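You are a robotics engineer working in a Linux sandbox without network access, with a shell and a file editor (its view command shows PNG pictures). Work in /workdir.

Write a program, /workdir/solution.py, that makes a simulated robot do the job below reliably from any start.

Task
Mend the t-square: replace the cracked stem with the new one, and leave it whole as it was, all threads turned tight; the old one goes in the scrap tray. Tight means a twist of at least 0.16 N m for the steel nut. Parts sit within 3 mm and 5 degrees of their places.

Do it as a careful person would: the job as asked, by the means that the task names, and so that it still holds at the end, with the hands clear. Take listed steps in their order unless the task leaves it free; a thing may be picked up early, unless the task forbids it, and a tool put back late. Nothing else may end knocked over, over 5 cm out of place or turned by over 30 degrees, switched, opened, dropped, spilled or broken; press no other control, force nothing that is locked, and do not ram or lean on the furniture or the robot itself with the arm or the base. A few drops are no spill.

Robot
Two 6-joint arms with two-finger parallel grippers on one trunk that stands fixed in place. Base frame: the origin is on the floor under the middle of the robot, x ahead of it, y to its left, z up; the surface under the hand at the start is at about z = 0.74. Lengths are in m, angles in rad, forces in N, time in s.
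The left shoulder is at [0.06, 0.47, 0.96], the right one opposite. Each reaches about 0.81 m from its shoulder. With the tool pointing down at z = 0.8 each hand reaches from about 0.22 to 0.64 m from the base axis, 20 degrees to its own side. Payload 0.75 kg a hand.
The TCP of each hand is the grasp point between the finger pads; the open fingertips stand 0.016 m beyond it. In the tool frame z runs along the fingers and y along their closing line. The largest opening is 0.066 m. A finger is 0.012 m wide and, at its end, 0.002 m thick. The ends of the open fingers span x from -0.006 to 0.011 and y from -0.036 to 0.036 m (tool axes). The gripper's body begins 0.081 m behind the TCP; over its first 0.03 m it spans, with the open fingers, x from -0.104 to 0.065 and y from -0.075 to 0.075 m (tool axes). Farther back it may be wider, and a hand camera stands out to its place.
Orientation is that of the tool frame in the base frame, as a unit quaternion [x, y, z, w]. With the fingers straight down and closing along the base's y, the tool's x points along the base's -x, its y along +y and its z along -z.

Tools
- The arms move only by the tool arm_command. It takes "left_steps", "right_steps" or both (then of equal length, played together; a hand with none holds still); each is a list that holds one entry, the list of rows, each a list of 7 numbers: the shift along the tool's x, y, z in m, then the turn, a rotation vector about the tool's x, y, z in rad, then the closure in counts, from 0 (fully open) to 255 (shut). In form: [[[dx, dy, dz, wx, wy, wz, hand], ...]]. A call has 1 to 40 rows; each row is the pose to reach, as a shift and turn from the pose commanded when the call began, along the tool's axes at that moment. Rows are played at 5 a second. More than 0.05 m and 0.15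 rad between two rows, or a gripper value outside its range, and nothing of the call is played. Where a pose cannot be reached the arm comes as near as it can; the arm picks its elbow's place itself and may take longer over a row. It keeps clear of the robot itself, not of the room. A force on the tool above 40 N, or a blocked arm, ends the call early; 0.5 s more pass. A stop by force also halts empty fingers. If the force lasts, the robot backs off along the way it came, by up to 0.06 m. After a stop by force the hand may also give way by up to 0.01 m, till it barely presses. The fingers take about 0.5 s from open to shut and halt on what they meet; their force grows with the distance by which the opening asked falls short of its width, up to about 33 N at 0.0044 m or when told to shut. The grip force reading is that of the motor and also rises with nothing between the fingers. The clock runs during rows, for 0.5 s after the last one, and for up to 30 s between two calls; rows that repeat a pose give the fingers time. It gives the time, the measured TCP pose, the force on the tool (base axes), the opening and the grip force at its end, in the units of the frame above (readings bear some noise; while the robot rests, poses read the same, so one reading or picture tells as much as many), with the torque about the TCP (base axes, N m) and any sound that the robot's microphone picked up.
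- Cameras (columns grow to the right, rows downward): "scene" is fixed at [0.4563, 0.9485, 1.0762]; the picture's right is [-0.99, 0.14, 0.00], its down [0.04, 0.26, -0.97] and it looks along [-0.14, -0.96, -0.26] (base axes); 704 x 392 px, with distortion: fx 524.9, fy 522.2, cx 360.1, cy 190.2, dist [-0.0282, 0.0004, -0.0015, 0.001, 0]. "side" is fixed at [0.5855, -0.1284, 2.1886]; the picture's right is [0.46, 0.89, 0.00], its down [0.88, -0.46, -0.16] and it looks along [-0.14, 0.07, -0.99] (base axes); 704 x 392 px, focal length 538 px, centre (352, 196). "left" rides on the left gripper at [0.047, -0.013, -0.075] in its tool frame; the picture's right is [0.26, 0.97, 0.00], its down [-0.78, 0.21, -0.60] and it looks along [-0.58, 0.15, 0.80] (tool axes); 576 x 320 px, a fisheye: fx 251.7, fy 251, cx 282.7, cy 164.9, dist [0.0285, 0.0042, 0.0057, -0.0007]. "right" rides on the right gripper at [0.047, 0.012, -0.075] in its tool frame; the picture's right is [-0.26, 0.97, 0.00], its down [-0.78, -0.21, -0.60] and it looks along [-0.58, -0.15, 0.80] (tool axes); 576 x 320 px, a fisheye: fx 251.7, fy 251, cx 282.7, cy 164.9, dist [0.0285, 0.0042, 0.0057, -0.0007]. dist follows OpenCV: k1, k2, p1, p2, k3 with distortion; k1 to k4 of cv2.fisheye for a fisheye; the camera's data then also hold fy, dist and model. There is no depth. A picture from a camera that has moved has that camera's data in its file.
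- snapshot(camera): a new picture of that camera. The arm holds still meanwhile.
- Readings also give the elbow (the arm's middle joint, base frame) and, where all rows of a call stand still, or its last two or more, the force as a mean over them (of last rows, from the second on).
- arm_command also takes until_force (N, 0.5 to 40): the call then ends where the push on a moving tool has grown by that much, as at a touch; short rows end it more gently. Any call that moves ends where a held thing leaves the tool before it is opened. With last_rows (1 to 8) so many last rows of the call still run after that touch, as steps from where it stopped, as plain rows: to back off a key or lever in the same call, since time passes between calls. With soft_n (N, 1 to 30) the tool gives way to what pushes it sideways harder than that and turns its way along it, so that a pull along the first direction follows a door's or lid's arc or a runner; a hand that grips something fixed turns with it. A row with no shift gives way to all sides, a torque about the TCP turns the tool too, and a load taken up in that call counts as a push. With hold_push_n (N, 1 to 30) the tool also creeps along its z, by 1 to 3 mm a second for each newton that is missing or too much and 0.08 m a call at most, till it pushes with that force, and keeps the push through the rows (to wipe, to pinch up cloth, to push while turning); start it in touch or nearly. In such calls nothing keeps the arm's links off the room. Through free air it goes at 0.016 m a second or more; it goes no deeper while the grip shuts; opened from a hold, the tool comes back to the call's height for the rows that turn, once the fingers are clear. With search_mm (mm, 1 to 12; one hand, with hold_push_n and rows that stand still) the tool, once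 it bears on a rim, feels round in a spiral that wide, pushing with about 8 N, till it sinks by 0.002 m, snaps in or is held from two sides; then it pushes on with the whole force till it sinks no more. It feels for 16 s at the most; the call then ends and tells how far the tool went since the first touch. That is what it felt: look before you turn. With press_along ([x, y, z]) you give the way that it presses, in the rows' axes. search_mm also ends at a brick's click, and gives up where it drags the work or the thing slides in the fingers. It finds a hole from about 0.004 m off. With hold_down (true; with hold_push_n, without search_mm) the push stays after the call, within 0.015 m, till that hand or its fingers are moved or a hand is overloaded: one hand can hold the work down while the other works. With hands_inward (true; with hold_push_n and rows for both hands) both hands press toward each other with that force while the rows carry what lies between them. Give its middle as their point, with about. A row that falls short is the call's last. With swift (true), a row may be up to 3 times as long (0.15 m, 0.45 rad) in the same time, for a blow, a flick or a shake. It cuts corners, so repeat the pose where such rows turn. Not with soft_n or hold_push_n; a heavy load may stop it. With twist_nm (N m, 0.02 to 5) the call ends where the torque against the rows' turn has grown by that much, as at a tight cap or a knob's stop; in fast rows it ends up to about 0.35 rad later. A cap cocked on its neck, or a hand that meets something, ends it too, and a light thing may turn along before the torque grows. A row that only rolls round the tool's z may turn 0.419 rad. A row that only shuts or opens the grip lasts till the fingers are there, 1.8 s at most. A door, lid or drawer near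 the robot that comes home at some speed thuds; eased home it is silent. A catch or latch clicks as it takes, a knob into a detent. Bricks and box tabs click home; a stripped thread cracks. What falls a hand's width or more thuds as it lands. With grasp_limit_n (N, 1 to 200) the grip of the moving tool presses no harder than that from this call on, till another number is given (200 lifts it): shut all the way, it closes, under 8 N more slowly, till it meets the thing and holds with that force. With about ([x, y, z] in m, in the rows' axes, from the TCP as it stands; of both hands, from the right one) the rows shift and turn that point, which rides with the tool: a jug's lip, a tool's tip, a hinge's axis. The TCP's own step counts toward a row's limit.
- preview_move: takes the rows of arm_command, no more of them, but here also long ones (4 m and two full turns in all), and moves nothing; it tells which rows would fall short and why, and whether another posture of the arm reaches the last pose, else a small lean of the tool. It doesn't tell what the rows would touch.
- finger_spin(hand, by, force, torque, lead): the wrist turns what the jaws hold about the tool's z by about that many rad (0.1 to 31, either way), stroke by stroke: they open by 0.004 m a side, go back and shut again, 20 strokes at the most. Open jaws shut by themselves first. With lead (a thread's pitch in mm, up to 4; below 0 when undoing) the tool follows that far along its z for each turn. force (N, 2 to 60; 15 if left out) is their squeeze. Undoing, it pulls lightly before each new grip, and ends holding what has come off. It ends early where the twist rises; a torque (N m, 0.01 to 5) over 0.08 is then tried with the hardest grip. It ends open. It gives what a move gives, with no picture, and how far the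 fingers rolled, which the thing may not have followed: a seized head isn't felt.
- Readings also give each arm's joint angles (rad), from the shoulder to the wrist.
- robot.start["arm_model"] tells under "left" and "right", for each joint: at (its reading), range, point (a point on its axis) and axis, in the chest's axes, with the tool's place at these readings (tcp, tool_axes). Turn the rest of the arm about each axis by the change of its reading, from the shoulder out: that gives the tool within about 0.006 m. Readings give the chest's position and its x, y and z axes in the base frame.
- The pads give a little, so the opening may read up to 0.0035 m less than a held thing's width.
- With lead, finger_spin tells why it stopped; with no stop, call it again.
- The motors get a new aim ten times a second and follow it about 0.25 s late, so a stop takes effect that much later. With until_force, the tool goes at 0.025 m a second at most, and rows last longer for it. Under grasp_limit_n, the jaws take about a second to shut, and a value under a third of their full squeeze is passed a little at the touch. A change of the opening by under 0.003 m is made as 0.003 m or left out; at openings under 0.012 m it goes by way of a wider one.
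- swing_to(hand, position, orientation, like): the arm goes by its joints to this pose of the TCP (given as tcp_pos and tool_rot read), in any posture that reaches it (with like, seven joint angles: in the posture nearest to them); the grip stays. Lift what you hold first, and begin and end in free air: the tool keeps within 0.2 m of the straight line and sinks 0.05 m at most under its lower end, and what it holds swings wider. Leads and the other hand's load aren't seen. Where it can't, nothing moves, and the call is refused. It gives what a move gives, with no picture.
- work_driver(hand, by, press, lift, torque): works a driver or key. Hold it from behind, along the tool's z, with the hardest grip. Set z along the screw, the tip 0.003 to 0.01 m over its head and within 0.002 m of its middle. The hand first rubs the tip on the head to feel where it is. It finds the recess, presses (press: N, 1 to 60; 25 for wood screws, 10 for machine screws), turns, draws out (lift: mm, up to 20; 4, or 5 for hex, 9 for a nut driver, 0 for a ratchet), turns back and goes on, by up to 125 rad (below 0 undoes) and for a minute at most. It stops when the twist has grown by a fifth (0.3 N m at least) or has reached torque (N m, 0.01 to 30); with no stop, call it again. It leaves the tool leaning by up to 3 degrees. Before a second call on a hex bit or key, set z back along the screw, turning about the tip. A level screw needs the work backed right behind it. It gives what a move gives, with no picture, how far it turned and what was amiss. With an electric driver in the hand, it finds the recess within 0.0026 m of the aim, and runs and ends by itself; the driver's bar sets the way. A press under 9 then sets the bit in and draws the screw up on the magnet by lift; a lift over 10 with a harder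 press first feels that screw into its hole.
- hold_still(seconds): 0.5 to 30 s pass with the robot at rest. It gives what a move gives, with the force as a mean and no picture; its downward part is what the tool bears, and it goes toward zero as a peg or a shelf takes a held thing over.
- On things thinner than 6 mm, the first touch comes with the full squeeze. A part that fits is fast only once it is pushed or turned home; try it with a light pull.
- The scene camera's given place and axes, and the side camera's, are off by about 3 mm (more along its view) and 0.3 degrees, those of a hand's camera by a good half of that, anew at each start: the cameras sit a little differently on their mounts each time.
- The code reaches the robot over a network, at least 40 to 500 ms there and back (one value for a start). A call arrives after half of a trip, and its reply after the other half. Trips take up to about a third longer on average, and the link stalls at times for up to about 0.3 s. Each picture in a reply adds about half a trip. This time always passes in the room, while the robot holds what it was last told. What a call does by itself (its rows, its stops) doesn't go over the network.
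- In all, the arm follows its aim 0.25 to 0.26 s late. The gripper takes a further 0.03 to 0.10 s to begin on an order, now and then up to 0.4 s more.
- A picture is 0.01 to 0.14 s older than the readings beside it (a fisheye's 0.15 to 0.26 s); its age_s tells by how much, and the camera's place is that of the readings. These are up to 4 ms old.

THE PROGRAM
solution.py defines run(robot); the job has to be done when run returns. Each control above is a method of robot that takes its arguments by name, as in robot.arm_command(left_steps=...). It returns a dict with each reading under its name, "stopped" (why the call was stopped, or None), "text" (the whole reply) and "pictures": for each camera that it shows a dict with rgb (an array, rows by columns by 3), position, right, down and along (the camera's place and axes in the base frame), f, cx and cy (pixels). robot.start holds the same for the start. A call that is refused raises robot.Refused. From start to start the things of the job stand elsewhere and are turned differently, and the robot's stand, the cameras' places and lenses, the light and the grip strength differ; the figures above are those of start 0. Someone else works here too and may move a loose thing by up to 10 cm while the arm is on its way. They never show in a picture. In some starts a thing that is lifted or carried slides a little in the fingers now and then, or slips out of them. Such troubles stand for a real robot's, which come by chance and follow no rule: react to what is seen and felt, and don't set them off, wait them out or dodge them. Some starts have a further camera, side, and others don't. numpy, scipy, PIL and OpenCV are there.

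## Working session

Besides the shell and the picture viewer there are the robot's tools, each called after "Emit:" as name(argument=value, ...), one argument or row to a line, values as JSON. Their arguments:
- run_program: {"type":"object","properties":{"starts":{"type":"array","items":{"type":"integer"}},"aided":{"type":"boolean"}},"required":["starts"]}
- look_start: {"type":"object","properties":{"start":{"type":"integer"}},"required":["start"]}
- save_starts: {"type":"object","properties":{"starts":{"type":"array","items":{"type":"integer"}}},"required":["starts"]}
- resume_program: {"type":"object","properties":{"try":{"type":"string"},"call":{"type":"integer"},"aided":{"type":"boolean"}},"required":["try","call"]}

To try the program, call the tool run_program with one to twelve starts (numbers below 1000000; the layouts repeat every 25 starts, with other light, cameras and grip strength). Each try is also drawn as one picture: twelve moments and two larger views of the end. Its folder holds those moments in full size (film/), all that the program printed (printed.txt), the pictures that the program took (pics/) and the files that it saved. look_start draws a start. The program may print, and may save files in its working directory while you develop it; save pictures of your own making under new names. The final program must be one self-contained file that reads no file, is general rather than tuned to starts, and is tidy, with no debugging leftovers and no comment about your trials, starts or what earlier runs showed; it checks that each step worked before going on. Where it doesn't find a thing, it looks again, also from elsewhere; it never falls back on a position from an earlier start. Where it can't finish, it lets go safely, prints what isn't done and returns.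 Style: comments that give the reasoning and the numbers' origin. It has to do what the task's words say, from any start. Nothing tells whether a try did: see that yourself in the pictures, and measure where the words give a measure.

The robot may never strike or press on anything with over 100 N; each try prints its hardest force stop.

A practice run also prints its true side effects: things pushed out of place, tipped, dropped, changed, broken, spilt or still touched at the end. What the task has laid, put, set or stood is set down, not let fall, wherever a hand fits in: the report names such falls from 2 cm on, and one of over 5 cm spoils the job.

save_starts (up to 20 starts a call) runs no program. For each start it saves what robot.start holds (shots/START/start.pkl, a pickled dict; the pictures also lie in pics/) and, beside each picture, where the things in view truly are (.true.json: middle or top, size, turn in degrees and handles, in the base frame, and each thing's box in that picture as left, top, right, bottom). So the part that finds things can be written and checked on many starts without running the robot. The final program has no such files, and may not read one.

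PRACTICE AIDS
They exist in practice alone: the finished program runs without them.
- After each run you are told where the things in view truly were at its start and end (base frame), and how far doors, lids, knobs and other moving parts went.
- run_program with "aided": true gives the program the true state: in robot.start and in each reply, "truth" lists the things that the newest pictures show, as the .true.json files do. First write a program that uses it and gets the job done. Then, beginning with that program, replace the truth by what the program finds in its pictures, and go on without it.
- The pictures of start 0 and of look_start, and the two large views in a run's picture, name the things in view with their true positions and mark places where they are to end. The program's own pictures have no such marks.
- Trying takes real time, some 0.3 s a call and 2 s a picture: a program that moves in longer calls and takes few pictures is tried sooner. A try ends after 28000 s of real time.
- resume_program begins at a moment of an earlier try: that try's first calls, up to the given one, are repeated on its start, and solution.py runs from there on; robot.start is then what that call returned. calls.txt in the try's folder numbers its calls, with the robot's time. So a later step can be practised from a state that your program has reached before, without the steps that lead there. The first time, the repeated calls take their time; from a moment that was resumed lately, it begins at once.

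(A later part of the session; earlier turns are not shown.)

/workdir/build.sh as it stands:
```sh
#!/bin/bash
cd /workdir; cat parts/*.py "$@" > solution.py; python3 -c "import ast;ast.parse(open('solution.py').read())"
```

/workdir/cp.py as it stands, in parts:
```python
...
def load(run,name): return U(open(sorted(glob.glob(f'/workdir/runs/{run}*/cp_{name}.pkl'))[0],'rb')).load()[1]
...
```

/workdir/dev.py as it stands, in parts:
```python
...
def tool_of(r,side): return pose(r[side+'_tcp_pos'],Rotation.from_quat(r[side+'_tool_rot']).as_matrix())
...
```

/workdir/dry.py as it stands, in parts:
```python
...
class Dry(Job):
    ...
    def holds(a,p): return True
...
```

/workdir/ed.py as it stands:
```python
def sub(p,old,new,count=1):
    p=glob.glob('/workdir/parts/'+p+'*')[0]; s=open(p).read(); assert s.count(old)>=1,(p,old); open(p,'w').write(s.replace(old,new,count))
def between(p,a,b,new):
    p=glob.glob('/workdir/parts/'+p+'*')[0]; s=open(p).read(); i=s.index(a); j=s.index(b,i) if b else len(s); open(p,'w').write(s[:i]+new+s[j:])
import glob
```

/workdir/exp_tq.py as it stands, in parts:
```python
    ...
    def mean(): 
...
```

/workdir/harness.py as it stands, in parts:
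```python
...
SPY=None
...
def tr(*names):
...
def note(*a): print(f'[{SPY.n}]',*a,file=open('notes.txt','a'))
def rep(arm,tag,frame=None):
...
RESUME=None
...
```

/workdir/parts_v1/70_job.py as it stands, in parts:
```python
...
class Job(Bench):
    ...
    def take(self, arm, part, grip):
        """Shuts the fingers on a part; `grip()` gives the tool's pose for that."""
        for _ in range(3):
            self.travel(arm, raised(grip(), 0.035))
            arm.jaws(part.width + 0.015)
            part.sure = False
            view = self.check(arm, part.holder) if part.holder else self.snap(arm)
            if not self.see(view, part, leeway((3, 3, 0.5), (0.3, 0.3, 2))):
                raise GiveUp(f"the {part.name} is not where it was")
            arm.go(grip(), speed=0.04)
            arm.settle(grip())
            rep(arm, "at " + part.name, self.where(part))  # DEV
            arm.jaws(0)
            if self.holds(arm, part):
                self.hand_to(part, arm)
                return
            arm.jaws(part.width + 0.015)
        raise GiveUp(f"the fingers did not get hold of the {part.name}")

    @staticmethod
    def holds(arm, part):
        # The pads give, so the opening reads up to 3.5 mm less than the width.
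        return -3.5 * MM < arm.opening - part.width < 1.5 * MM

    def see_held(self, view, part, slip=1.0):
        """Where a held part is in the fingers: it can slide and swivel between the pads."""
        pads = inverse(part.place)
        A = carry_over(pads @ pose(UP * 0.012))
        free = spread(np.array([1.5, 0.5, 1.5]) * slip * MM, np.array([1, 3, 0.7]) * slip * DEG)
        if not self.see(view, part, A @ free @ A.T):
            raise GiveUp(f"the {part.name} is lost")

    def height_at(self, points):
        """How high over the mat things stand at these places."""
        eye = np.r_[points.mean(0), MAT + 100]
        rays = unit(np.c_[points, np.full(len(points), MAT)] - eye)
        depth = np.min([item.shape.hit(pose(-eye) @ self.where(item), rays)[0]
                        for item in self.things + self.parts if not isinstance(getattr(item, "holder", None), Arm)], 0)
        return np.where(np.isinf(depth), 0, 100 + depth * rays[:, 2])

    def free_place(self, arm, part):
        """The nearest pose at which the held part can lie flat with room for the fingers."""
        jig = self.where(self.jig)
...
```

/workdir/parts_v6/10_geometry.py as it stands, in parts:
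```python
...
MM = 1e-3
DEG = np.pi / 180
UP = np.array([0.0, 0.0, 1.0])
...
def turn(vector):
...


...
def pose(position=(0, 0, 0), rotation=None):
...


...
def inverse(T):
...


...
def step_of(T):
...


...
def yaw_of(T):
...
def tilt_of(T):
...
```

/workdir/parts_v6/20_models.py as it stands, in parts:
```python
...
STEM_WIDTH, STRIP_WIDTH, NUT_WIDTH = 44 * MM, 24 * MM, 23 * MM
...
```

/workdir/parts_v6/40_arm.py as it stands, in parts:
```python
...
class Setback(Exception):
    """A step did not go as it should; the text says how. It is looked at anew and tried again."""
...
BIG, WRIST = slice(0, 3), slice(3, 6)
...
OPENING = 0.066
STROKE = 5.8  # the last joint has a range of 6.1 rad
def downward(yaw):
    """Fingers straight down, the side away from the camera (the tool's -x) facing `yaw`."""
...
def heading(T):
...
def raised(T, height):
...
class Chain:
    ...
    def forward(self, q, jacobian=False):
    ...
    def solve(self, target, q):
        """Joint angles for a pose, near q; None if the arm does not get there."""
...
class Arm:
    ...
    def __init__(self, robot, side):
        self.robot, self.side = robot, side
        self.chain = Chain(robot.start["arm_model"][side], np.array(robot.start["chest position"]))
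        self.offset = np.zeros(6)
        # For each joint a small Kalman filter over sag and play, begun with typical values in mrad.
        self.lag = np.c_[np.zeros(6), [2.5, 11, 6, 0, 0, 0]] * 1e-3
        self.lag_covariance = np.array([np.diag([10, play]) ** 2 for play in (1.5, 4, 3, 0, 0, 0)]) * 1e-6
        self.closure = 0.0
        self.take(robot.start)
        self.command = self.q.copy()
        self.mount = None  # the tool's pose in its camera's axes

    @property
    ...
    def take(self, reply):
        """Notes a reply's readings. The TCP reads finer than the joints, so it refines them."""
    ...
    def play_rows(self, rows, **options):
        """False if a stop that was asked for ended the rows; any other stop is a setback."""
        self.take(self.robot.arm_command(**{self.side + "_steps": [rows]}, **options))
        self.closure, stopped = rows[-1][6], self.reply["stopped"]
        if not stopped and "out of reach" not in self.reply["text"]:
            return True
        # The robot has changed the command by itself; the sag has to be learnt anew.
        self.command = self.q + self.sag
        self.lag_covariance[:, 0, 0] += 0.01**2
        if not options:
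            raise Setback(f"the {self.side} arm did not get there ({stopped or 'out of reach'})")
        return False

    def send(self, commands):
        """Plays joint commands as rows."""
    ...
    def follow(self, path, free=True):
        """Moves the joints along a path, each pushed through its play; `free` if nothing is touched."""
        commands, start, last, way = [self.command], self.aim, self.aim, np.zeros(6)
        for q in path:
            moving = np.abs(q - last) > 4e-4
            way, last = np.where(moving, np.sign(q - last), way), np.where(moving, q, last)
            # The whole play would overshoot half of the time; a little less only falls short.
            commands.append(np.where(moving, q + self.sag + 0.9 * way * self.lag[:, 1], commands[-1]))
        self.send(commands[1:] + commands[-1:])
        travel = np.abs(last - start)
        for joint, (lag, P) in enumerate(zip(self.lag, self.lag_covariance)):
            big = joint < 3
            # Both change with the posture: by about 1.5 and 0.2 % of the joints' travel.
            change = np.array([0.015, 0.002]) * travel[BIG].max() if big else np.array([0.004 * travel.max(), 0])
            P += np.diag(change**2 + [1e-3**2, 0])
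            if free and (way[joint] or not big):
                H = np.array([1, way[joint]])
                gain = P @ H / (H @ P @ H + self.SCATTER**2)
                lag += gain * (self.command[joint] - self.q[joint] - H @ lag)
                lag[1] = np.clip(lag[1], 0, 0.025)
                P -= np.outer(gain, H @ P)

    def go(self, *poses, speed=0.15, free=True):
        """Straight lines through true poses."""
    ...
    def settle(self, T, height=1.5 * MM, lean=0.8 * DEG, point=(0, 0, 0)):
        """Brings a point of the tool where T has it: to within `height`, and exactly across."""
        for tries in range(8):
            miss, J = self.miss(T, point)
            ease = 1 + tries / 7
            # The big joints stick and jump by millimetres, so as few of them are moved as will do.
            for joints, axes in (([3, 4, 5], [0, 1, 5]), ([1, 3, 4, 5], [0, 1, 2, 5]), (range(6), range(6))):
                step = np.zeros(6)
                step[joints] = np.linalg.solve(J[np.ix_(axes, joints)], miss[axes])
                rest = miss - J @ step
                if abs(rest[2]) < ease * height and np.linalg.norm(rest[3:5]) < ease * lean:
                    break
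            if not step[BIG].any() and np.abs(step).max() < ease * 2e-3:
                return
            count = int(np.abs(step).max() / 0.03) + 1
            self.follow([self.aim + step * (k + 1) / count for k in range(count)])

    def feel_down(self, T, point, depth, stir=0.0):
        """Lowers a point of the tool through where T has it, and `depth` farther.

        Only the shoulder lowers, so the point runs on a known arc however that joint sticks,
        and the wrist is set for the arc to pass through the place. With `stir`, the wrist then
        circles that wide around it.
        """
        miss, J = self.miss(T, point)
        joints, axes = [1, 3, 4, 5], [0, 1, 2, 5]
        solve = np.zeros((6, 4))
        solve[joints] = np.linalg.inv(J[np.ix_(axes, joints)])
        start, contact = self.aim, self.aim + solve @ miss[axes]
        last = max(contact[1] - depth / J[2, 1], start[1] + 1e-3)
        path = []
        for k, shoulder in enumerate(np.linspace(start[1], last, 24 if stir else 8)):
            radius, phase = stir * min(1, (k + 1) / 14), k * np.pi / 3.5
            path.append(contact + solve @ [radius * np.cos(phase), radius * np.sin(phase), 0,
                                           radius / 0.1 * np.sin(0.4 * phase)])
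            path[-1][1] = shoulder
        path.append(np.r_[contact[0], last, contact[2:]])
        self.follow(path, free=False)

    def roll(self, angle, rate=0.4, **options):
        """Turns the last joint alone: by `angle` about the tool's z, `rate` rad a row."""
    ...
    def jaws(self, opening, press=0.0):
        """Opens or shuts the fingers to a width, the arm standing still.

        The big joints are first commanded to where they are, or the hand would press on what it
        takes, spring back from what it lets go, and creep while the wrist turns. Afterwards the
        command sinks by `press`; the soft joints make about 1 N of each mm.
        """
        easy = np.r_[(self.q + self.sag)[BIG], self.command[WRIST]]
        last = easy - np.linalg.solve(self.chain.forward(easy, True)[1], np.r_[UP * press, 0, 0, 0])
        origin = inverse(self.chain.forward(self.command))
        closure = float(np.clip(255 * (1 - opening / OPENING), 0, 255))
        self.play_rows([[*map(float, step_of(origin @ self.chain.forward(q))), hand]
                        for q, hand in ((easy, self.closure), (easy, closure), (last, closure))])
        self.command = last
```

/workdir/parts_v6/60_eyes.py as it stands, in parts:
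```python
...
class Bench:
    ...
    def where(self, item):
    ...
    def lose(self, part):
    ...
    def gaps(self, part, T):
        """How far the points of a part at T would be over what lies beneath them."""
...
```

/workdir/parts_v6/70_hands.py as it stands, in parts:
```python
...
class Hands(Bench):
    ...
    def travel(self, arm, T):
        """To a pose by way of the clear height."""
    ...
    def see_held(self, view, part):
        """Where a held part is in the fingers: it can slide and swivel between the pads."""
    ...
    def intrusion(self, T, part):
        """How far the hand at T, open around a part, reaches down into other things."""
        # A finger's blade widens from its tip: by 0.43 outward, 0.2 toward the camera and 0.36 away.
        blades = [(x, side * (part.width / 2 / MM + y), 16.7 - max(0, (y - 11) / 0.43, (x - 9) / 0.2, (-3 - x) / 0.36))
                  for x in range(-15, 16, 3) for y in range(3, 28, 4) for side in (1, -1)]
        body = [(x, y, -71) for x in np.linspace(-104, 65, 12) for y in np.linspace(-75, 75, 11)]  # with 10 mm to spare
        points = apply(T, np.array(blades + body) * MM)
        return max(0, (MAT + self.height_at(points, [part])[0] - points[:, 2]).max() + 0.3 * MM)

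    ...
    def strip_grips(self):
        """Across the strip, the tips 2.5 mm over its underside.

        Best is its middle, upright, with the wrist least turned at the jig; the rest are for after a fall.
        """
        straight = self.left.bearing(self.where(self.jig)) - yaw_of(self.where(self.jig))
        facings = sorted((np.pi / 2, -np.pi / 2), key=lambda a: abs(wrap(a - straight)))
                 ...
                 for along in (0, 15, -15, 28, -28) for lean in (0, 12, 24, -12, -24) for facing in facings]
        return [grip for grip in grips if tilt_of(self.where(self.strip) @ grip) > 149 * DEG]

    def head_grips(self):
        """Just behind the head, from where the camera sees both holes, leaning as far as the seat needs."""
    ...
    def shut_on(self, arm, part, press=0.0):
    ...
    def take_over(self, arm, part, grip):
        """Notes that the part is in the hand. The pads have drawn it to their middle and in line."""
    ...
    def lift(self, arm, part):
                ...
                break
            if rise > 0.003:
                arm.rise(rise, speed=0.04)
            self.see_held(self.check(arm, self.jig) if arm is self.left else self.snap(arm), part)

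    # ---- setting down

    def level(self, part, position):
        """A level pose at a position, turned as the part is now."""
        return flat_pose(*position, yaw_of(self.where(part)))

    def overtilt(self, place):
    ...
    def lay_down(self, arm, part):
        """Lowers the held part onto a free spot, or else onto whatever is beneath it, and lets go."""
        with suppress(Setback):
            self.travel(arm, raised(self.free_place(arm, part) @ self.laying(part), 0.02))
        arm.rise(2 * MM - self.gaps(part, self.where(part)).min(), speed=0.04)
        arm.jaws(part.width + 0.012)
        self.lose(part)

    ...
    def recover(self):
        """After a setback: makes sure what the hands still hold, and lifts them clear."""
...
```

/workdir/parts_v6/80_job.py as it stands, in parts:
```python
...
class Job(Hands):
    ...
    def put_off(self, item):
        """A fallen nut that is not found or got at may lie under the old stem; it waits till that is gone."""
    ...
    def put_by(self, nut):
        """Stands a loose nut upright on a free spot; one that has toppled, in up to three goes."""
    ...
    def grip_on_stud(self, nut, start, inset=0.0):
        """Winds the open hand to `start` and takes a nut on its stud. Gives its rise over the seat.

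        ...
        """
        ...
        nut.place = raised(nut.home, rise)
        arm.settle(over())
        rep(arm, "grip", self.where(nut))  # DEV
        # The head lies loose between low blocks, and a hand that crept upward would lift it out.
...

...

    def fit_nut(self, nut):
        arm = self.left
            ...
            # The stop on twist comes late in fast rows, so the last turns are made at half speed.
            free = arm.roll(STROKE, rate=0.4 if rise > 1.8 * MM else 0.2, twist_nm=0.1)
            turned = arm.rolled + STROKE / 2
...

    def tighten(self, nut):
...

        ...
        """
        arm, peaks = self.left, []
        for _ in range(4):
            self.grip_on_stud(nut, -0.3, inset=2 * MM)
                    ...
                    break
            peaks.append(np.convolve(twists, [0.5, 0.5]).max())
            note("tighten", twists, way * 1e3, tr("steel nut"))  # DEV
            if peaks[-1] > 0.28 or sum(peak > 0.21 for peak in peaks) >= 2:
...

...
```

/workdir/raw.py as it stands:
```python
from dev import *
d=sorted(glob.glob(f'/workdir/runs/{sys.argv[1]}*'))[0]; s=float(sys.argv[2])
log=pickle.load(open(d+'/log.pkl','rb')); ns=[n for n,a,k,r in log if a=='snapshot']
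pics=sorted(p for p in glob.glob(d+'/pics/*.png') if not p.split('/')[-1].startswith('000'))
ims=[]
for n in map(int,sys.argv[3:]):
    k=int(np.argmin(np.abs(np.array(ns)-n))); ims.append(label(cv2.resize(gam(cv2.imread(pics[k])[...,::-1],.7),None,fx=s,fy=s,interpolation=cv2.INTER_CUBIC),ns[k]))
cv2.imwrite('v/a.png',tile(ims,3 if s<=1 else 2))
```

View /workdir/v/a.png

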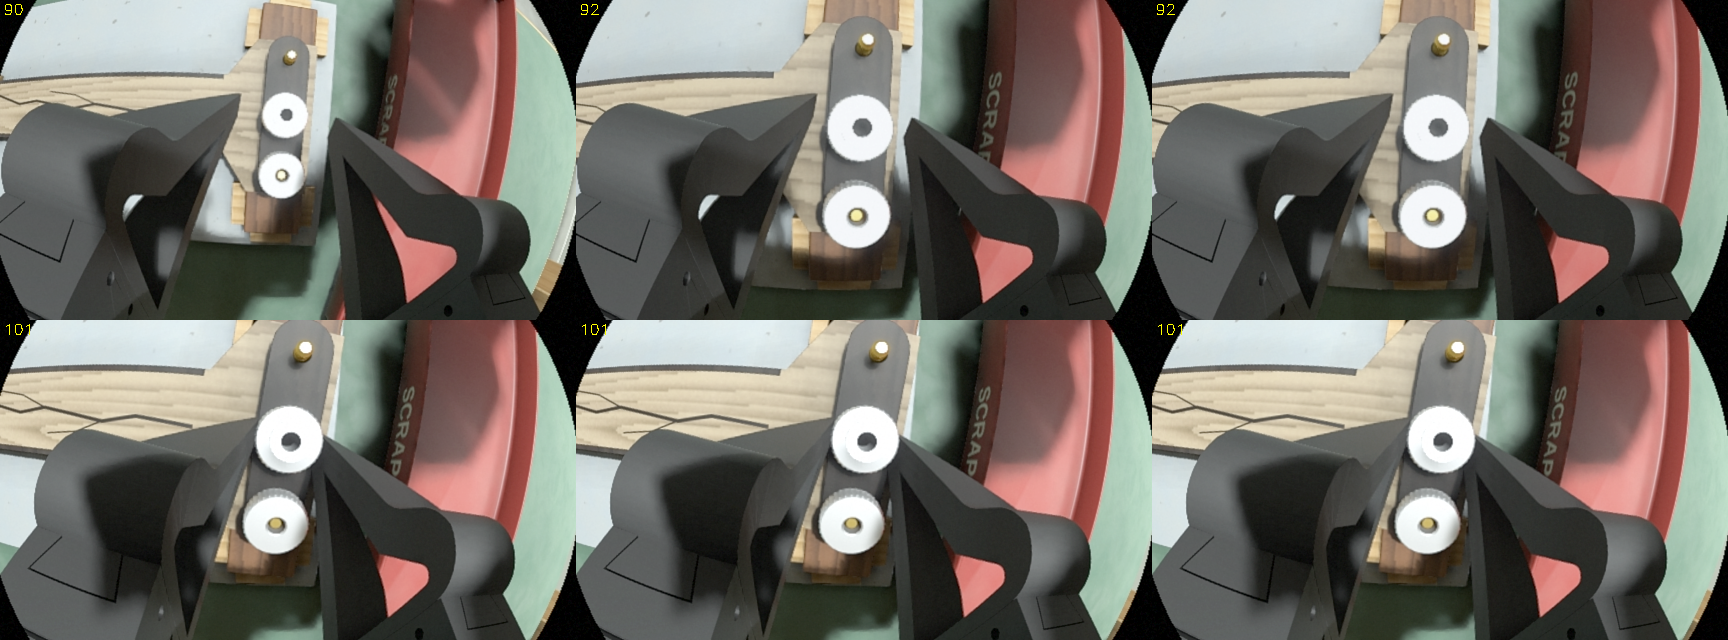

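```bash
cd /workdir && cat > fs3.py <<'E'
from dev import *
rows=[]
for d in sorted(glob.glob('runs/02[5-9]_*')+glob.glob('runs/03[0-9]_*')):
    try: LL=pickle.load(open(d+'/log.pkl','rb'))
    except Exception: continue
    for side in ('left','right'):
      L=[e for e in LL if e[1]=='arm_command' and side+'_steps' in e[2]]
      for i,(n,a,k,r) in enumerate(L[:-1]):
        R=np.array(k[side+'_steps'][0]); N=np.array(L[i+1][2][side+'_steps'][0])
        if len(R)==3 and R[0,6]<255 and R[-1,6]==255 and N[-1,6]==255 and N[-1,2]<-0.01 and abs(N[-1,5])<0.1:
            r2=L[i+1][3]; T=tool_of(r,side); up=(T[:3,:3]@N[-1,:3])[2]; got=r2[side+'_tcp_pos'][2]-T[2,3]
            rows.append((r[side+'_gripper_width']*1e3,r2[side+'_gripper_width']*1e3,(up-got)*1e3,r2[side+'_force'][2],d[5:],n))
A=np.array([r[:4] for r in rows]); print(len(A))
print('short',np.percentile(A[:,2],[0,5,50,95,99,100]),'Fz',np.percentile(A[:,3],[0,1,5,50,95,100]))
for r in sorted(rows,key=lambda r:r[3])[:8]: print(np.array(r[:4]),r[4:])
print(np.unique(np.round(A[:,0]*2)/2,return_counts=True))
E
python3 fs3.py
```

```text
221
short [ 3.46  5.13 10.58 16.03 23.   27.53] Fz [-10.4  -4.6  -4.2  -3.1  -2.   -0.1]
[ 24.1   23.4   24.51 -10.4 ] ('032_start17', 99)
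[43.   43.    7.02 -5.  ] ('029_start106', 218)
[42.8 42.8  5.  -4.6] ('030_start20', 256)
[42.8  42.8  11.36 -4.6 ] ('031_start23', 193)
[42.9  42.9   9.66 -4.5 ] ('029_start121', 167)
[42.9  42.9   5.68 -4.5 ] ('030_start13', 224)
[43.1  43.1  11.42 -4.3 ] ('028_start115', 185)
[43.1  43.1   5.04 -4.3 ] ('028_start115', 207)
(array([21.5, 22. , 22.5, 23. , 24. , 43. , 43.5]), array([33, 35, 13, 40,  1, 96,  3]))
```

```bash
cd /workdir && cat > p.py <<'E'
from ed import *
# ---- arm: easing as a step of its own
sub('40','''        self.command = self.q.copy()
        self.mount''','''        self.command = self.q.copy()
        self.eased = False  # the big joints are commanded to where they are
        self.mount''')
sub('40','''        self.command = self.q + self.sag
        self.lag_covariance[:, 0, 0]''','''        self.command, self.eased = self.q + self.sag, False
        self.lag_covariance[:, 0, 0]''')
between('40','''        travel = np.abs(last - start)
''','''    def go(''','''        self.eased &= not way[BIG].any()
        self.learn(way, np.abs(last - start), free)

    def learn(self, way, travel, free):
        """Updates sag and play by where the joints have come to rest, each having gone its `way`."""
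        for joint, (lag, P) in enumerate(zip(self.lag, self.lag_covariance)):
            big = joint < 3
            # Both change with the posture: by about 1.5 and 0.2 % of the joints' travel.
            change = np.array([0.015, 0.002]) * travel[BIG].max() if big else np.array([0.004 * travel.max(), 0])
            P += np.diag(change**2 + [1e-3**2, 0])
            if free and (way[joint] or not big):
                H = np.array([1, way[joint]])
                gain = P @ H / (H @ P @ H + self.SCATTER**2)
                # A miss of more than 20 mrad comes from a touch rather than from the joint.
                lag += gain * np.clip(self.command[joint] - self.q[joint] - H @ lag, -0.02, 0.02)
                lag[1] = np.clip(lag[1], 0, 0.025)
                P -= np.outer(gain, H @ P)

    @property
    def easy(self):
        """The command under which the big joints neither press, nor spring back, nor creep."""
        return self.command if self.eased else np.r_[(self.q + self.sag)[BIG], self.command[WRIST]]

    def ease(self):
        before = self.q
        self.send([self.easy] * 2)
        self.eased, moved = True, self.q - before
        self.learn(np.sign(moved) * (np.abs(moved) > 1.5e-3), np.zeros(6), True)

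''')
between('40','''        for tries in range(8):
            miss, J''','''    def feel_down''','''        for tries in range(10):
            miss, J = self.miss(T, point)
            slack = 1 + tries / 9
            # The big joints stick and jump by millimetres, so as few of them are moved as will do.
            for joints, axes in (([3, 4, 5], [0, 1, 5]), ([1, 3, 4, 5], [0, 1, 2, 5]), (range(6), range(6))):
                step = np.zeros(6)
                step[joints] = np.linalg.solve(J[np.ix_(axes, joints)], miss[axes])
                rest = miss - J @ step
                if abs(rest[2]) < slack * height and np.linalg.norm(rest[3:5]) < slack * lean:
                    break
            if not step[BIG].any() and not self.eased:
                self.ease()  # they may give a little at this, which the wrist then makes up for
            elif step[BIG].any() or np.abs(step).max() > slack * 2e-3:
                count = int(np.abs(step).max() / 0.03) + 1
                self.follow([self.aim + step * (k + 1) / count for k in range(count)])
            else:
                break

''')
between('40','''        The big joints are first commanded''',None,'''        The big joints are eased first, or the hand would press on what it takes and spring back
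        from what it lets go. Afterwards the command sinks by `press`; the soft joints make
        about 1 N of each mm.
        """
        easy = self.easy
        last = easy - np.linalg.solve(self.chain.forward(easy, True)[1], np.r_[UP * press, 0, 0, 0])
        origin = inverse(self.chain.forward(self.command))
        closure = float(np.clip(255 * (1 - opening / OPENING), 0, 255))
        self.play_rows([[*map(float, step_of(origin @ self.chain.forward(q))), hand]
                        for q, hand in ((easy, self.closure), (easy, closure), (last, closure))])
        self.command, self.eased = last, not press
''')
# ---- hands
sub('70','for y in range(3, 28, 4) for side','for y in range(-1, 28, 4) for side')
sub('70','''            if rise > 0.003:
                arm.rise(rise, speed=0.04)
            self.see_held(''','''            if rise > 0.003:
                before = arm.tool
                arm.rise(rise, speed=0.04)
                # The joints' friction reads as up to 5 N of weight, and no part weighs more than 0.5 N.
                if arm.reply[arm.side + "_force"][2] < -8:
                    arm.go(before, speed=0.04, free=False)
                    arm.jaws(part.width + self.ROOM)
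                    self.lose(part)
                    raise Setback(f"the {part.name} does not come away by itself")
            self.see_held(''')
sub('70','''        arm.rise(2 * MM - self.gaps(part, self.where(part)).min(), speed=0.04)
''','''        with suppress(Setback):
            arm.rise(2 * MM - self.gaps(part, self.where(part)).min(), speed=0.04)
''')
# ---- job
between('80','''        arm.settle(over())
''','''    def fit_nut''','''        for _ in range(3):
            arm.settle(over())
            rep(arm, "grip", self.where(nut))  # DEV
            # The head lies loose between low blocks, and a hand that crept upward would lift it out.
            self.shut_on(arm, nut, press=4 * MM)
            # The pads end 4 mm beside the TCP, and near their edge they would squeeze the nut out.
            across, _, down = (inverse(arm.tool) @ over())[:3, 3]
            note("shut", across * 1e3, down * 1e3, arm.reply["left_force"], arm.lag[BIG].ravel() * 1e3)  # DEV
            if abs(across) < 1.7 * MM and down < 3 * MM:
                return rise
            arm.jaws(NUT_WIDTH + 0.02)
        raise Setback(f"the fingers do not get a good hold of the {nut.name}")

    def wandered(self, start, across, up):
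        """Whether the left hand has moved from a pose, as it does when its pads slip round a nut."""
        way = (self.left.tool - start)[:3, 3]
        return np.linalg.norm(way[:2]) > across or way[2] > up

    def stroke(self, angle, pieces, **options):
        """Turns the held nut, the hand's place being checked after each piece. False if the twist ended it."""
        arm, start = self.left, self.left.tool
        try:
            for _ in range(pieces):
                free = arm.roll(angle / pieces, **options)
                if self.wandered(start, 3 * MM, 3.5 * MM) or not self.holds(arm, self.nuts[0]):
                    raise Setback("the pads have wandered off the nut")
            return free
        except Setback:
            self.seat_head()
            raise

    def seat_head(self):
        """Presses the square down by its stem, in case its head has been rocked up between the blocks."""
        arm, T = self.left, self.where(self.jig) @ self.old.home @ self.head_grips()[0]
        arm.jaws(NUT_WIDTH + 0.02)
        self.travel(arm, raised(T, 0.05))
        arm.jaws(0)
        arm.go(raised(T, -3 * MM), speed=0.03, free=False)  # 10 mm into the stem: about 10 N
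        rep(arm, "seat head", self.where(self.jig)); note(tr("walnut stock", "setting jig"))  # DEV
        arm.rise(0.06, speed=0.08)
        self.map.loosen(self.jig, 4 * MM, 2 * DEG)

    def twists(self, nut, step):
        """Grips a nut anew and turns it by small steps, yielding the twist that each takes.

        It goes 0.7 rad at most: 0.2 to take up the give, and a twelfth of a turn. The nut lies
        nearer to the pads' middle for this, where they hold a high twist best.
        """
        arm, sense = self.left, np.sign(step)
        self.grip_on_stud(nut, -0.3 * sense, inset=2 * MM)
        start = arm.tool
        for _ in range(round(0.7 / abs(step))):
            arm.roll(step)
            yield sense * arm.reply["left_ft_torque"][2]
            if self.wandered(start, 2.5 * MM, 1.5 * MM):
                break

    def loosen(self, nut):
        """Breaks a tight nut loose: till little more is felt than the wrist's own 0.04 N m."""
        for _ in range(4):
            twists = list(self.twists(nut, -0.1))
            note("loosen", np.array(twists), tr("steel nut"))  # DEV
            if len(twists) > 4 and np.mean(twists[-3:]) < 0.1:
                break

    def remove_nut(self, nut):
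        arm, stroke = self.left, STROKE / (2 * np.pi) * MM
        if nut.on_studs and not nut.undone:
            self.loosen(nut)
        for _ in range(14):
            if not nut.on_studs:
                break
            rise = self.grip_on_stud(nut, STROKE / 2)
            self.stroke(-STROKE, 3)
            nut.place = raised(nut.home, min(rise + stroke, self.THREAD))
            # The turns count only as far as the pictures show that the nut has followed.
            nut.undone = min(nut.undone, rise + MM) + stroke
            note("undo", rise * 1e3, nut.undone * 1e3, tr("steel nut"))  # DEV
            if nut.undone > self.THREAD + 0.3 * MM:
                self.take_over(arm, nut, pose(UP * self.NUT_GRIP, downward(heading(arm.tool) - yaw_of(self.where(nut)))))
        else:
            raise Setback(f"the {nut.name} does not come off")
        if not self.put_off(nut):
            self.put_by(nut)

''')
sub('80','free = arm.roll(STROKE, rate=','free = self.stroke(STROKE, 1, rate=')
between('80','''        arm, peaks = self.left, []
''','''            peaks.append''','''        peaks = []
        for _ in range(4):
            twists = [0.0]
            for twist in self.twists(nut, 0.05):
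                twists.append(twist)
                if np.mean(twists[-2:]) > 0.28:
                    break
''')
sub('80','note("tighten", twists, way * 1e3, tr("steel nut"))','note("tighten", np.array(twists), tr("steel nut"))')
E
python3 p.py && cat dry.py | head -70; python3 - <<'E'
import json,glob
print({t['name'] for f in glob.glob('/workdir/shots/0/pics/*.true.json') for t in json.load(open(f))['things']})
E
```

```text
from t_spot import *
import dev,io,contextlib
class Fake:
    class Refused(Exception): pass
    def __init__(s,n):
        s.start=pickle.load(open(f'shots/{n}/start.pkl','rb')); s.r=dict(s.start); s.n=0
        s.ch={k:Chain(s.start['arm_model'][k],np.array(s.start['chest position'])) for k in('left','right')}
        s.q={k:np.array(s.start[k+'_joint angles'])[MOVING] for k in s.ch}; s.minq5=9; s.maxstep=0; s.rows=0
    def arm_command(s,twist_nm=None,**kw):
        s.n+=1; r=s.r; r['stopped']=None; r['text']=''
        for k,(rows,) in kw.items():
            k=k[:-6]; ch=s.ch[k]; T0=ch.forward(s.q[k]); assert 1<=len(rows)<=40; last=np.zeros(6); s.rows+=len(rows)
            for row in rows:
                d=np.array(row[:6]); dr=np.linalg.norm(turn_of(turn(last[3:]).T@turn(d[3:])))
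                pure=np.abs(d[:5]-last[:5]).max()<1e-9
                if np.linalg.norm(d[:3]-last[:3])>.05 or dr>(.419 if pure else .15): raise s.Refused('row too long %.3f %.3f'%(np.linalg.norm(d[:3]-last[:3]),dr))
                last=d
                q=ch.solve(T0@pose(d[:3],turn(d[3:])),s.q[k]); assert q is not None
                s.maxstep=max(s.maxstep,np.abs(q-s.q[k])[:5].max()); s.q[k]=q; s.minq5=min(s.minq5,q[4])
            full=np.zeros(7); full[MOVING]=q
            r[k+'_joint angles']=full; r[k+'_tcp_pos']=ch.forward(q)[:3,3]; r[k+'_gripper_width']=max(.053*(row[6]==255),OPENING*(1-row[6]/255)); r[k+'_ft_torque']=[0,0,.3]
        if twist_nm and s.job.seated(): r['stopped']='twist'
        return dict(r)
class V: pass
class Dry(Job):
    def __init__(s,robot,tr):
        super().__init__(robot); s.tr=tr; robot.job=s; s.arcs=[]; s.info=[]
        for a in (s.left,s.right):
            a.lag[:,1]=0; a.lag_covariance[:,1,1]=0
            def arc(q,g,sp,a=a,f=a.arc): s.arcs.append((a.side,[p.name for p in s.held_by(a)])); return f(q,g,sp)
            a.arc=arc
    def seated(s): return any(n.on_studs and n.undone and not n.sure and (n.place-n.home)[2,3]<.5*MM for n in s.nuts)
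    def snap(s,arm): v=V(); v.arm=arm; return v
    def look(s,v,t): return True
    def see(s,*a,**k): return True
    @staticmethod
    def holds(a,p): return True
    def spot_thing(s,v,t,final): s.map.move(t,s.tr[t.name]); return True
    def chart(s,v):
        P=s.CHART; s.bare=(P[...,0]>.31)&(P[...,1]<.55)&(cv2.dilate((s.height_at(P.reshape(-1,3))[0]>MM).reshape(s.bare.shape).astype(np.uint8),np.ones((7,7),np.uint8))==0)
    def choose(s,arm,part,grips):
        g=super().choose(arm,part,grips)
        if g is not None and part.shape is STEM: s.info.append('%s%d/%.0f'%(arm.side[0],round(g[0,3]*1e3,-1),180-tilt_of(g)/DEG))
        return g
dev.rep=dev.checkpoint=lambda *a:None; dev.tr=lambda *a:None; dev.note=lambda *a:None
if __name__=='__main__':
  amp=float(sys.argv[3]) if len(sys.argv)>3 else 0
  for n in range(int(sys.argv[1]),int(sys.argv[2])):
    s=n%25; rng=np.random.default_rng(n); tr=truth(s)
    if len(tr)<3: tr={**truth(1),**tr}
    common=rng.normal(0,amp*MM,3)
    tr={k:flat_pose(*common[:2],0,0)@T for k,T in tr.items()}
    r=Fake(s); j=Dry(r,tr); t0=time.time(); out=io.StringIO()
    with contextlib.redirect_stdout(out): j.work()
    print(n,'calls',r.n,'q5 %.2f step %.2f'%(r.minq5,r.maxstep),*j.info,'ARC' *bool(j.arcs),j.arcs or '','slid'*bool(np.abs(j.slid-pose()).max()>0),out.getvalue().strip().replace('\n',' | ')[:150].replace('the t-square is mended','ok'),'%.0fs'%(time.time()-t0),flush=True)
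{'walnut square head', 'cracked stem', 'new stem', 'spare stem board', 'scrap tray', 'setting jig', 'steel nut', 'clamp strip'}
```

```bash
cd /workdir && sed -i 's/tr("walnut stock"/tr("walnut square head"/' parts/80_job.py && sed -i "s/r\[k+'_ft_torque'\]=\[0,0,.3\]/r[k+'_ft_torque']=[0,0,.3]; r[k+'_force']=[0,0,0]/" dry.py && python3 dry.py 0 3 && cat res.py && cat > wedge.py <<'E'

_work=Job.work
def work(self):
    if RESUME:
        for a in (self.left,self.right): a.eased=False
        a=self.left; a.take(SPY.start); a.command=a.q+a.sag; a.closure=255.; SPY.n=33; self.step=0
        self.seat_head(); self.recover()
    _work(self)
Job.work=work
_steps=Job.steps
Job.steps=lambda self:_steps(self)[:1]
E
python3 - <<'E'
import base64,zlib
open('/workdir/o1.txt','w').write('RESUME=%r\n'%base64.b64encode(zlib.compress(open('/workdir/runs/032_start14/cp_s4.pkl','rb').read())).decode())
E
./build.sh harness.py wedge.py o1.txt; grep -n "^3[2-4]" runs/032_start14/calls.txt | cut -c1-100 | head -3
```

```text
0 calls 374 q5 0.39 step 0.19 l50/8 r260/8 r260/8    ok 5s
1 calls 373 q5 0.39 step 0.22 l50/8 r250/20 r250/20    ok 5s
2 calls 370 q5 0.41 step 0.20 l50/8 r250/20 r250/20    ok 5s
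import sys,base64,zlib,pickletools,re
d,name=sys.argv[1:3]
b=open(f'/workdir/runs/{d}/cp_{name}.pkl','rb').read()
open('/workdir/solution.py','a').write('\nRESUME=%r\n'%base64.b64encode(zlib.compress(b)).decode())
print([l for l in open(f'/workdir/runs/{d}/notes.txt') if l.strip().endswith('checkpoint '+name)])
32:32 66.8 s arm_command
33:33 71.0 s arm_command
34:34 72.5 s arm_command
```

Emit:
resume_program(
  try="032_start14",
  call=33,
  aided=true,
)

```text
start 14: the program ran to its end; ended at 231 s after 112 calls; force stops 0; side effects: none; picture: runs/033_start14/film.png
truly, at the start (base frame, m): setting jig middle [0.623, 0.06, 0.754], turned -55.0 degrees; walnut square head middle [0.543, 0.175, 0.772], turned -55.0 degrees; new stem middle [0.528, -0.242, 0.762], turned -176.0 degrees; clamp strip middle [0.543, 0.175, 0.777], turned -55.0 degrees; steel nut middle [0.517, 0.157, 0.787], turned -55.0 degrees; steel nut middle [0.569, 0.193, 0.787], turned -55.0 degrees; cracked stem middle [0.62, 0.065, 0.771], turned -55.0 degrees; scrap tray top [0.566, 0.371, 0.744], turned 8.0 degrees; spare stem board middle [0.528, -0.242, 0.75], turned -176.0 degrees; scrap tray middle [0.566, 0.371, 0.755], turned 8.0 degrees
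truly, at the end (base frame, m): setting jig middle [0.626, 0.058, 0.754], turned -55.0 degrees; walnut square head middle [0.546, 0.174, 0.772], turned -55.0 degrees; new stem middle [0.528, -0.242, 0.762], turned -176.0 degrees; clamp strip middle [0.546, 0.174, 0.777], turned -55.0 degrees; steel nut middle [0.478, 0.21, 0.746], turned -137.0 degrees; steel nut middle [0.572, 0.192, 0.787], turned -55.0 degrees; cracked stem middle [0.622, 0.064, 0.771], turned -55.0 degrees; scrap tray top [0.566, 0.371, 0.744], turned 8.0 degrees; spare stem board middle [0.528, -0.242, 0.75], turned -176.0 degrees; scrap tray middle [0.566, 0.371, 0.755], turned 8.0 degrees
the t-square is mended
```

```bash
cd /workdir && grep -v "look\|see " runs/033_start14/notes.txt | cut -c1-240
```

```text
[38] seat head t=84.7 tcp [53.   0.4 51. ] tilt [8.7 0.1] j6 -0.41 w 0.0 F [-3.7, 2.0, 12.8] Mz -0.01 g 22.1  
[38] [('setting j', [0.626, 0.058, 0.754], -55.0, 0), ('walnut sq', [0.546, 0.173, 0.772], -55.0, 0)]
[40] checkpoint s7
[50] grip t=98.6 tcp [ 2.   0.1 22.5] tilt [-0.4 -0.4] j6 -0.30 w 0.043 F [-2.3, 1.3, -1.0] Mz 0.01 g 0.0  
[51] shut 0.05633037886831893 2.093861374205974 [-1.7, 0.7, 0.1] [-3.78  1.76 -8.29 12.61 -1.9   2.85]
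[58] loosen [ 0.06 -0.    0.03 -0.01  0.04  0.02  0.02] [('steel nut', [0.519, 0.155, 0.788], -138.0, 0), ('steel nut', [0.572, 0.191, 0.787], -55.0, 0)]
[67] grip t=116.2 tcp [-0.  0. 20.] tilt [ 0.2 -0.5] j6 -2.89 w 0.043 F [-2.1, 1.6, 0.2] Mz 0.03 g 0.0  
[68] shut -0.38951878831244846 -0.5336103273108073 [0.1, 0.6, 3.3] [-2.39  2.11 -9.47 13.31 -3.08  2.48]
[71] undo 0.8898160456560291 0.9230986699329929 [('steel nut', [0.52, 0.155, 0.789], -165.0, 0), ('steel nut', [0.572, 0.191, 0.787], -55.0, 0)]
[77] grip t=130.9 tcp [ 0.8  0.3 19.9] tilt [ 0.6 -0.2] j6 -2.89 w 0.043 F [2.3, -2.2, -1.1] Mz 0.0 g 0.1  
[78] shut -0.721253045139314 -0.4365712851543968 [-0.1, -0.8, -0.1] [ -2.39   2.11 -10.03  13.4   -5.3    2.22]
[81] undo 1.8966235644844662 1.8461973398659859 [('steel nut', [0.52, 0.155, 0.79], 168.0, 0), ('steel nut', [0.572, 0.191, 0.787], -55.0, 0)]
[86] grip t=145.2 tcp [-1.1  0.1 20.9] tilt [0.3 0. ] j6 -2.88 w 0.0428 F [-0.6, 1.0, -2.2] Mz 0.01 g 0.0  
[87] shut 0.6228488404180221 0.43966333725109497 [-0.1, 0.4, -0.9] [ -2.39   2.11 -10.03  13.4   -5.3    2.22]
[90] undo 2.681255214776475 2.769296009798979 [('steel nut', [0.52, 0.154, 0.791], 143.0, 0), ('steel nut', [0.572, 0.191, 0.787], -55.0, 0)]
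[98] grip t=162.1 tcp [ 0.1  0.2 21.7] tilt [ 0.4 -0. ] j6 -2.90 w 0.0426 F [5.3, -3.0, -0.3] Mz -0.01 g 0.0  
[99] shut -0.04554678948859303 0.959354742555707 [1.4, -0.8, 5.1] [-2.39  2.11 -7.71 13.77 -1.23  1.28]
[102] undo 3.8259131152423924 3.6923946797319718 [('steel nut', [0.52, 0.155, 0.792], 116.0, 0), ('steel nut', [0.572, 0.191, 0.787], -55.0, 0)]
[107] grip t=176.7 tcp [ 0.4 -0.1 21.8] tilt [0.6 0. ] j6 -2.90 w 0.0435 F [0.4, -0.9, -1.5] Mz 0.0 g 0.0  
[108] shut -0.64546732821813 1.1151545339839197 [1.8, -2.1, 6.6] [-2.39  2.11 -7.21 13.8  -1.23  1.28]
[111] undo 4.834452020777515 4.615493349664965 [('steel nut', [0.52, 0.155, 0.793], 87.0, 0), ('steel nut', [0.572, 0.191, 0.787], -55.0, 0)]
[116] grip t=190.4 tcp [ 0.1 -0.2 21.7] tilt [0.7 0.2] j6 -2.90 w 0.0435 F [4.3, -2.9, -0.8] Mz 0.0 g 0.0  
[117] shut 0.1011369976817722 1.3886630159644087 [1.8, -0.1, 1.1] [-2.39  2.11 -7.21 13.8  -1.23  1.28]
[120] undo 5.617028573526563 5.538592019597959 [('steel nut', [0.52, 0.155, 0.794], 58.0, 1), ('steel nut', [0.572, 0.191, 0.787], -55.0, 0)]
[126] grip t=205.1 tcp [-0.8 -0.1 21.4] tilt [0.5 0.4] j6 -2.88 w 0.0435 F [-0.5, 0.6, -0.7] Mz 0.0 g 0.0  
[127] shut 0.5558616305654795 1.0492490002019794 [-1.1, 1.0, -0.2] [-2.39  2.11 -6.68 13.82 -1.23  1.28]
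[130] undo 5.852240858862719 6.461690689530952 [('steel nut', [0.52, 0.155, 0.793], 29.0, 0), ('steel nut', [0.573, 0.191, 0.787], -55.0, 0)]
[138] set down t=221.0 tcp [-1.6 -0.3 21.4] tilt [1.8 0.7] j6 -0.04 w 0.0216 F [-5.2, 3.2, 2.5] Mz 0.01 g 27.6  
[141] checkpoint s8
```

```bash
cd /workdir && grep -n "SETBACK\|DROP\|REGAIN" runs/032_start18/notes.txt | cut -c1-230 | tail -24; tail -3 runs/032_start18/printed.txt | cut -c1-300
```

```text
315:[378] DROP second nut [-37.59   4.84  66.  ] [-2.77  4.73  1.4 ]
316:[378] SETBACK dropped on purpose
325:[385] REGAIN second nut [-72.89   4.18   6.24] yaw 78 tilt 180 flat True studs False TRUE [(array([-0.24,  1.59, 32.  ]), 0, 0), (array([ 64.82, -54.48,  20.  ]), 215, 0), (array([-72.12,   5.87,   6.  ]), 108, 180)]
346:[414] REGAIN second nut [75.05 61.54 20.24] yaw 78 tilt 180 flat True studs False TRUE [(array([ 0.74,  1.36, 32.  ]), 0, 0), (array([ 64.82, -54.48,  20.  ]), 215, 0), (array([75.32, 62.14, 20.  ]), 83, 180)]
367:[437] REGAIN second nut [-72.63  34.3   14.11] yaw 36 tilt 89 flat False studs False TRUE [(array([ 0.74,  1.36, 32.  ]), 0, 0), (array([ 64.82, -54.48,  20.  ]), 215, 0), (array([-71.21,  36.45,  12.  ]), 35, 90)]
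390:[476] DROP clamp strip [-15.08  -5.52  73.99] [17.55 -0.11 14.04]
391:[476] SETBACK dropped on purpose
400:[483] REGAIN clamp strip [-45.62  -3.78  11.17] yaw -0 tilt 41 flat False studs False TRUE [(array([-45.28,  -2.38,  11.  ]), 0, 39)]
402:[493] SETBACK the left hand cannot get at the clamp strip
411:[500] REGAIN clamp strip [-47.09  10.66  11.11] yaw -0 tilt 35 flat False studs False TRUE [(array([-46.78,  13.36,  10.  ]), 0, 36)]
412:[500] SETBACK the left hand cannot get at the clamp strip
421:[504] REGAIN clamp strip [-47.18  11.01  11.27] yaw -0 tilt 34 flat False studs False TRUE [(array([-46.78,  13.36,  10.  ]), 0, 36)]
422:[504] SETBACK the left hand cannot get at the clamp strip
431:[508] REGAIN clamp strip [-47.25  11.07  11.2 ] yaw -0 tilt 35 flat False studs False TRUE [(array([-46.78,  13.36,  10.  ]), 0, 36)]
432:[508] SETBACK the left hand cannot get at the clamp strip
433:[508] SETBACK the clamp strip is nowhere to be seen, or cannot be got at
434:[508] SETBACK the clamp strip is nowhere to be seen, or cannot be got at
435:[508] SETBACK the clamp strip is nowhere to be seen, or cannot be got at
436:[508] SETBACK the clamp strip is nowhere to be seen, or cannot be got at
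437:[508] SETBACK the clamp strip is nowhere to be seen, or cannot be got at
438:[508] SETBACK the clamp strip is nowhere to be seen, or cannot be got at
439:[508] SETBACK the clamp strip is nowhere to be seen, or cannot be got at
440:[508] SETBACK the clamp strip is nowhere to be seen, or cannot be got at
441:[508] SETBACK the clamp strip is nowhere to be seen, or cannot be got at
setback: the clamp strip is nowhere to be seen, or cannot be got at
setback: the clamp strip is nowhere to be seen, or cannot be got at
not done: take off the clamp strip; lay the cracked stem in the scrap tray
```

```bash
cd /workdir && python3 raw.py 032_start18 1 481 483 487 498 500 504; python3 - <<'E'
import pickle,numpy as np
L=pickle.load(open('runs/032_start18/log.pkl','rb'))
print([(t['name'][:8],t.get('centre'),t.get('yaw'),t.get('tilt')) for n,a,k,r in L[498:500] for t in r.get('truth',[]) if 'centre' in t][-8:])
E
```

```text
[('walnut s', [0.425, 0.085, 0.772], -77.0, 0), ('new stem', [0.527, -0.359, 0.762], -177.0, 0), ('clamp st', [0.426, 0.134, 0.75], -77.0, 36), ('steel nu', [0.385, 0.01, 0.76], 138.0, 0), ('steel nu', [0.414, 0.155, 0.746], -153.0, 0), ('cracked ', [0.455, -0.046, 0.771], -77.0, 0), ('scrap tr', [0.509, 0.285, 0.755], -8.0, 0), ('spare st', [0.527, -0.359, 0.75], -177.0, 0)]
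```

View /workdir/v/a.png

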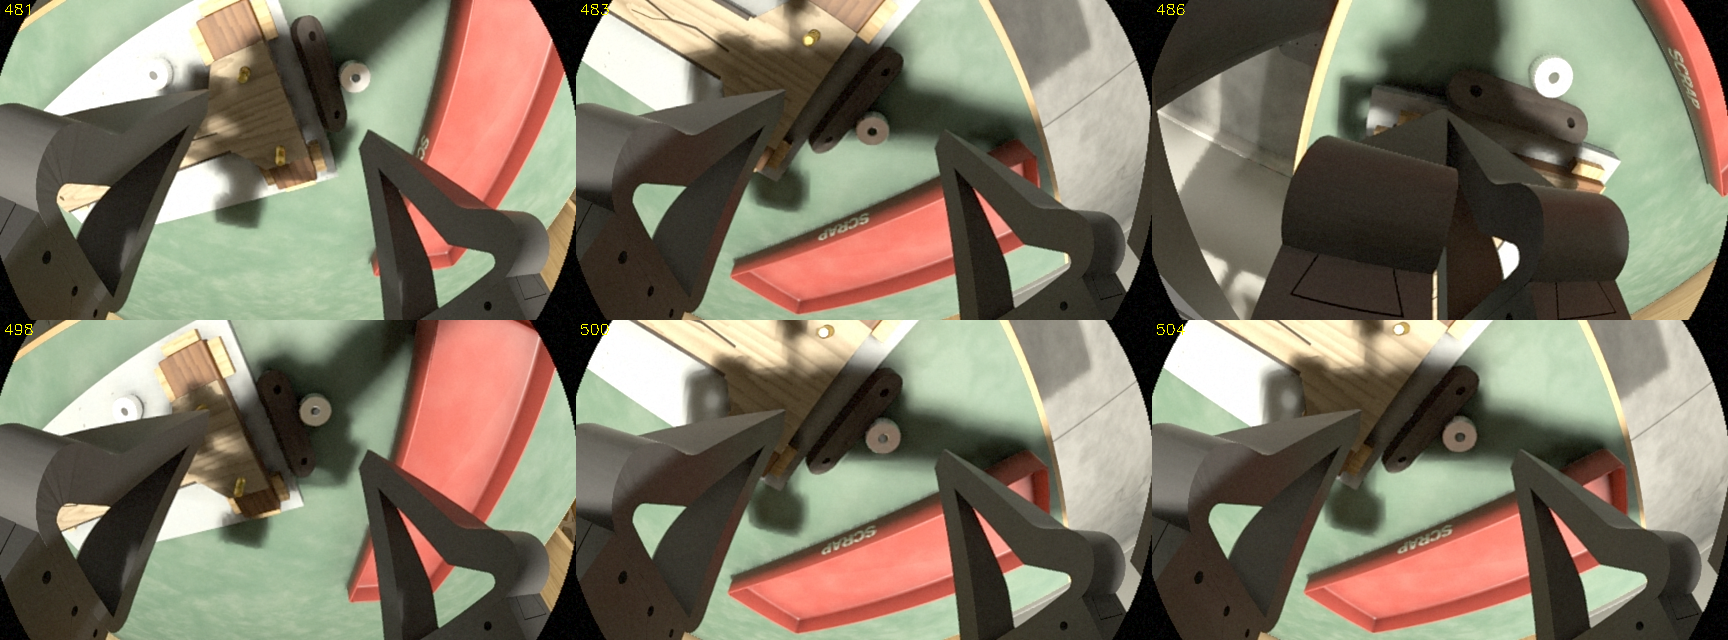

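```bash
cd /workdir && python3 - <<'E'
from ed import *
sub('70','''        return [grip for grip in grips if tilt_of(self.where(self.strip) @ grip) > 149 * DEG]
''','''        lean = lambda grip: np.pi - tilt_of(self.where(self.strip) @ grip)
        return sorted((grip for grip in grips if lean(grip) < 43 * DEG), key=lambda grip: lean(grip) > 31 * DEG)
''')
E
./build.sh harness.py; cp -r parts parts_v7
```

```text
(no output)
```

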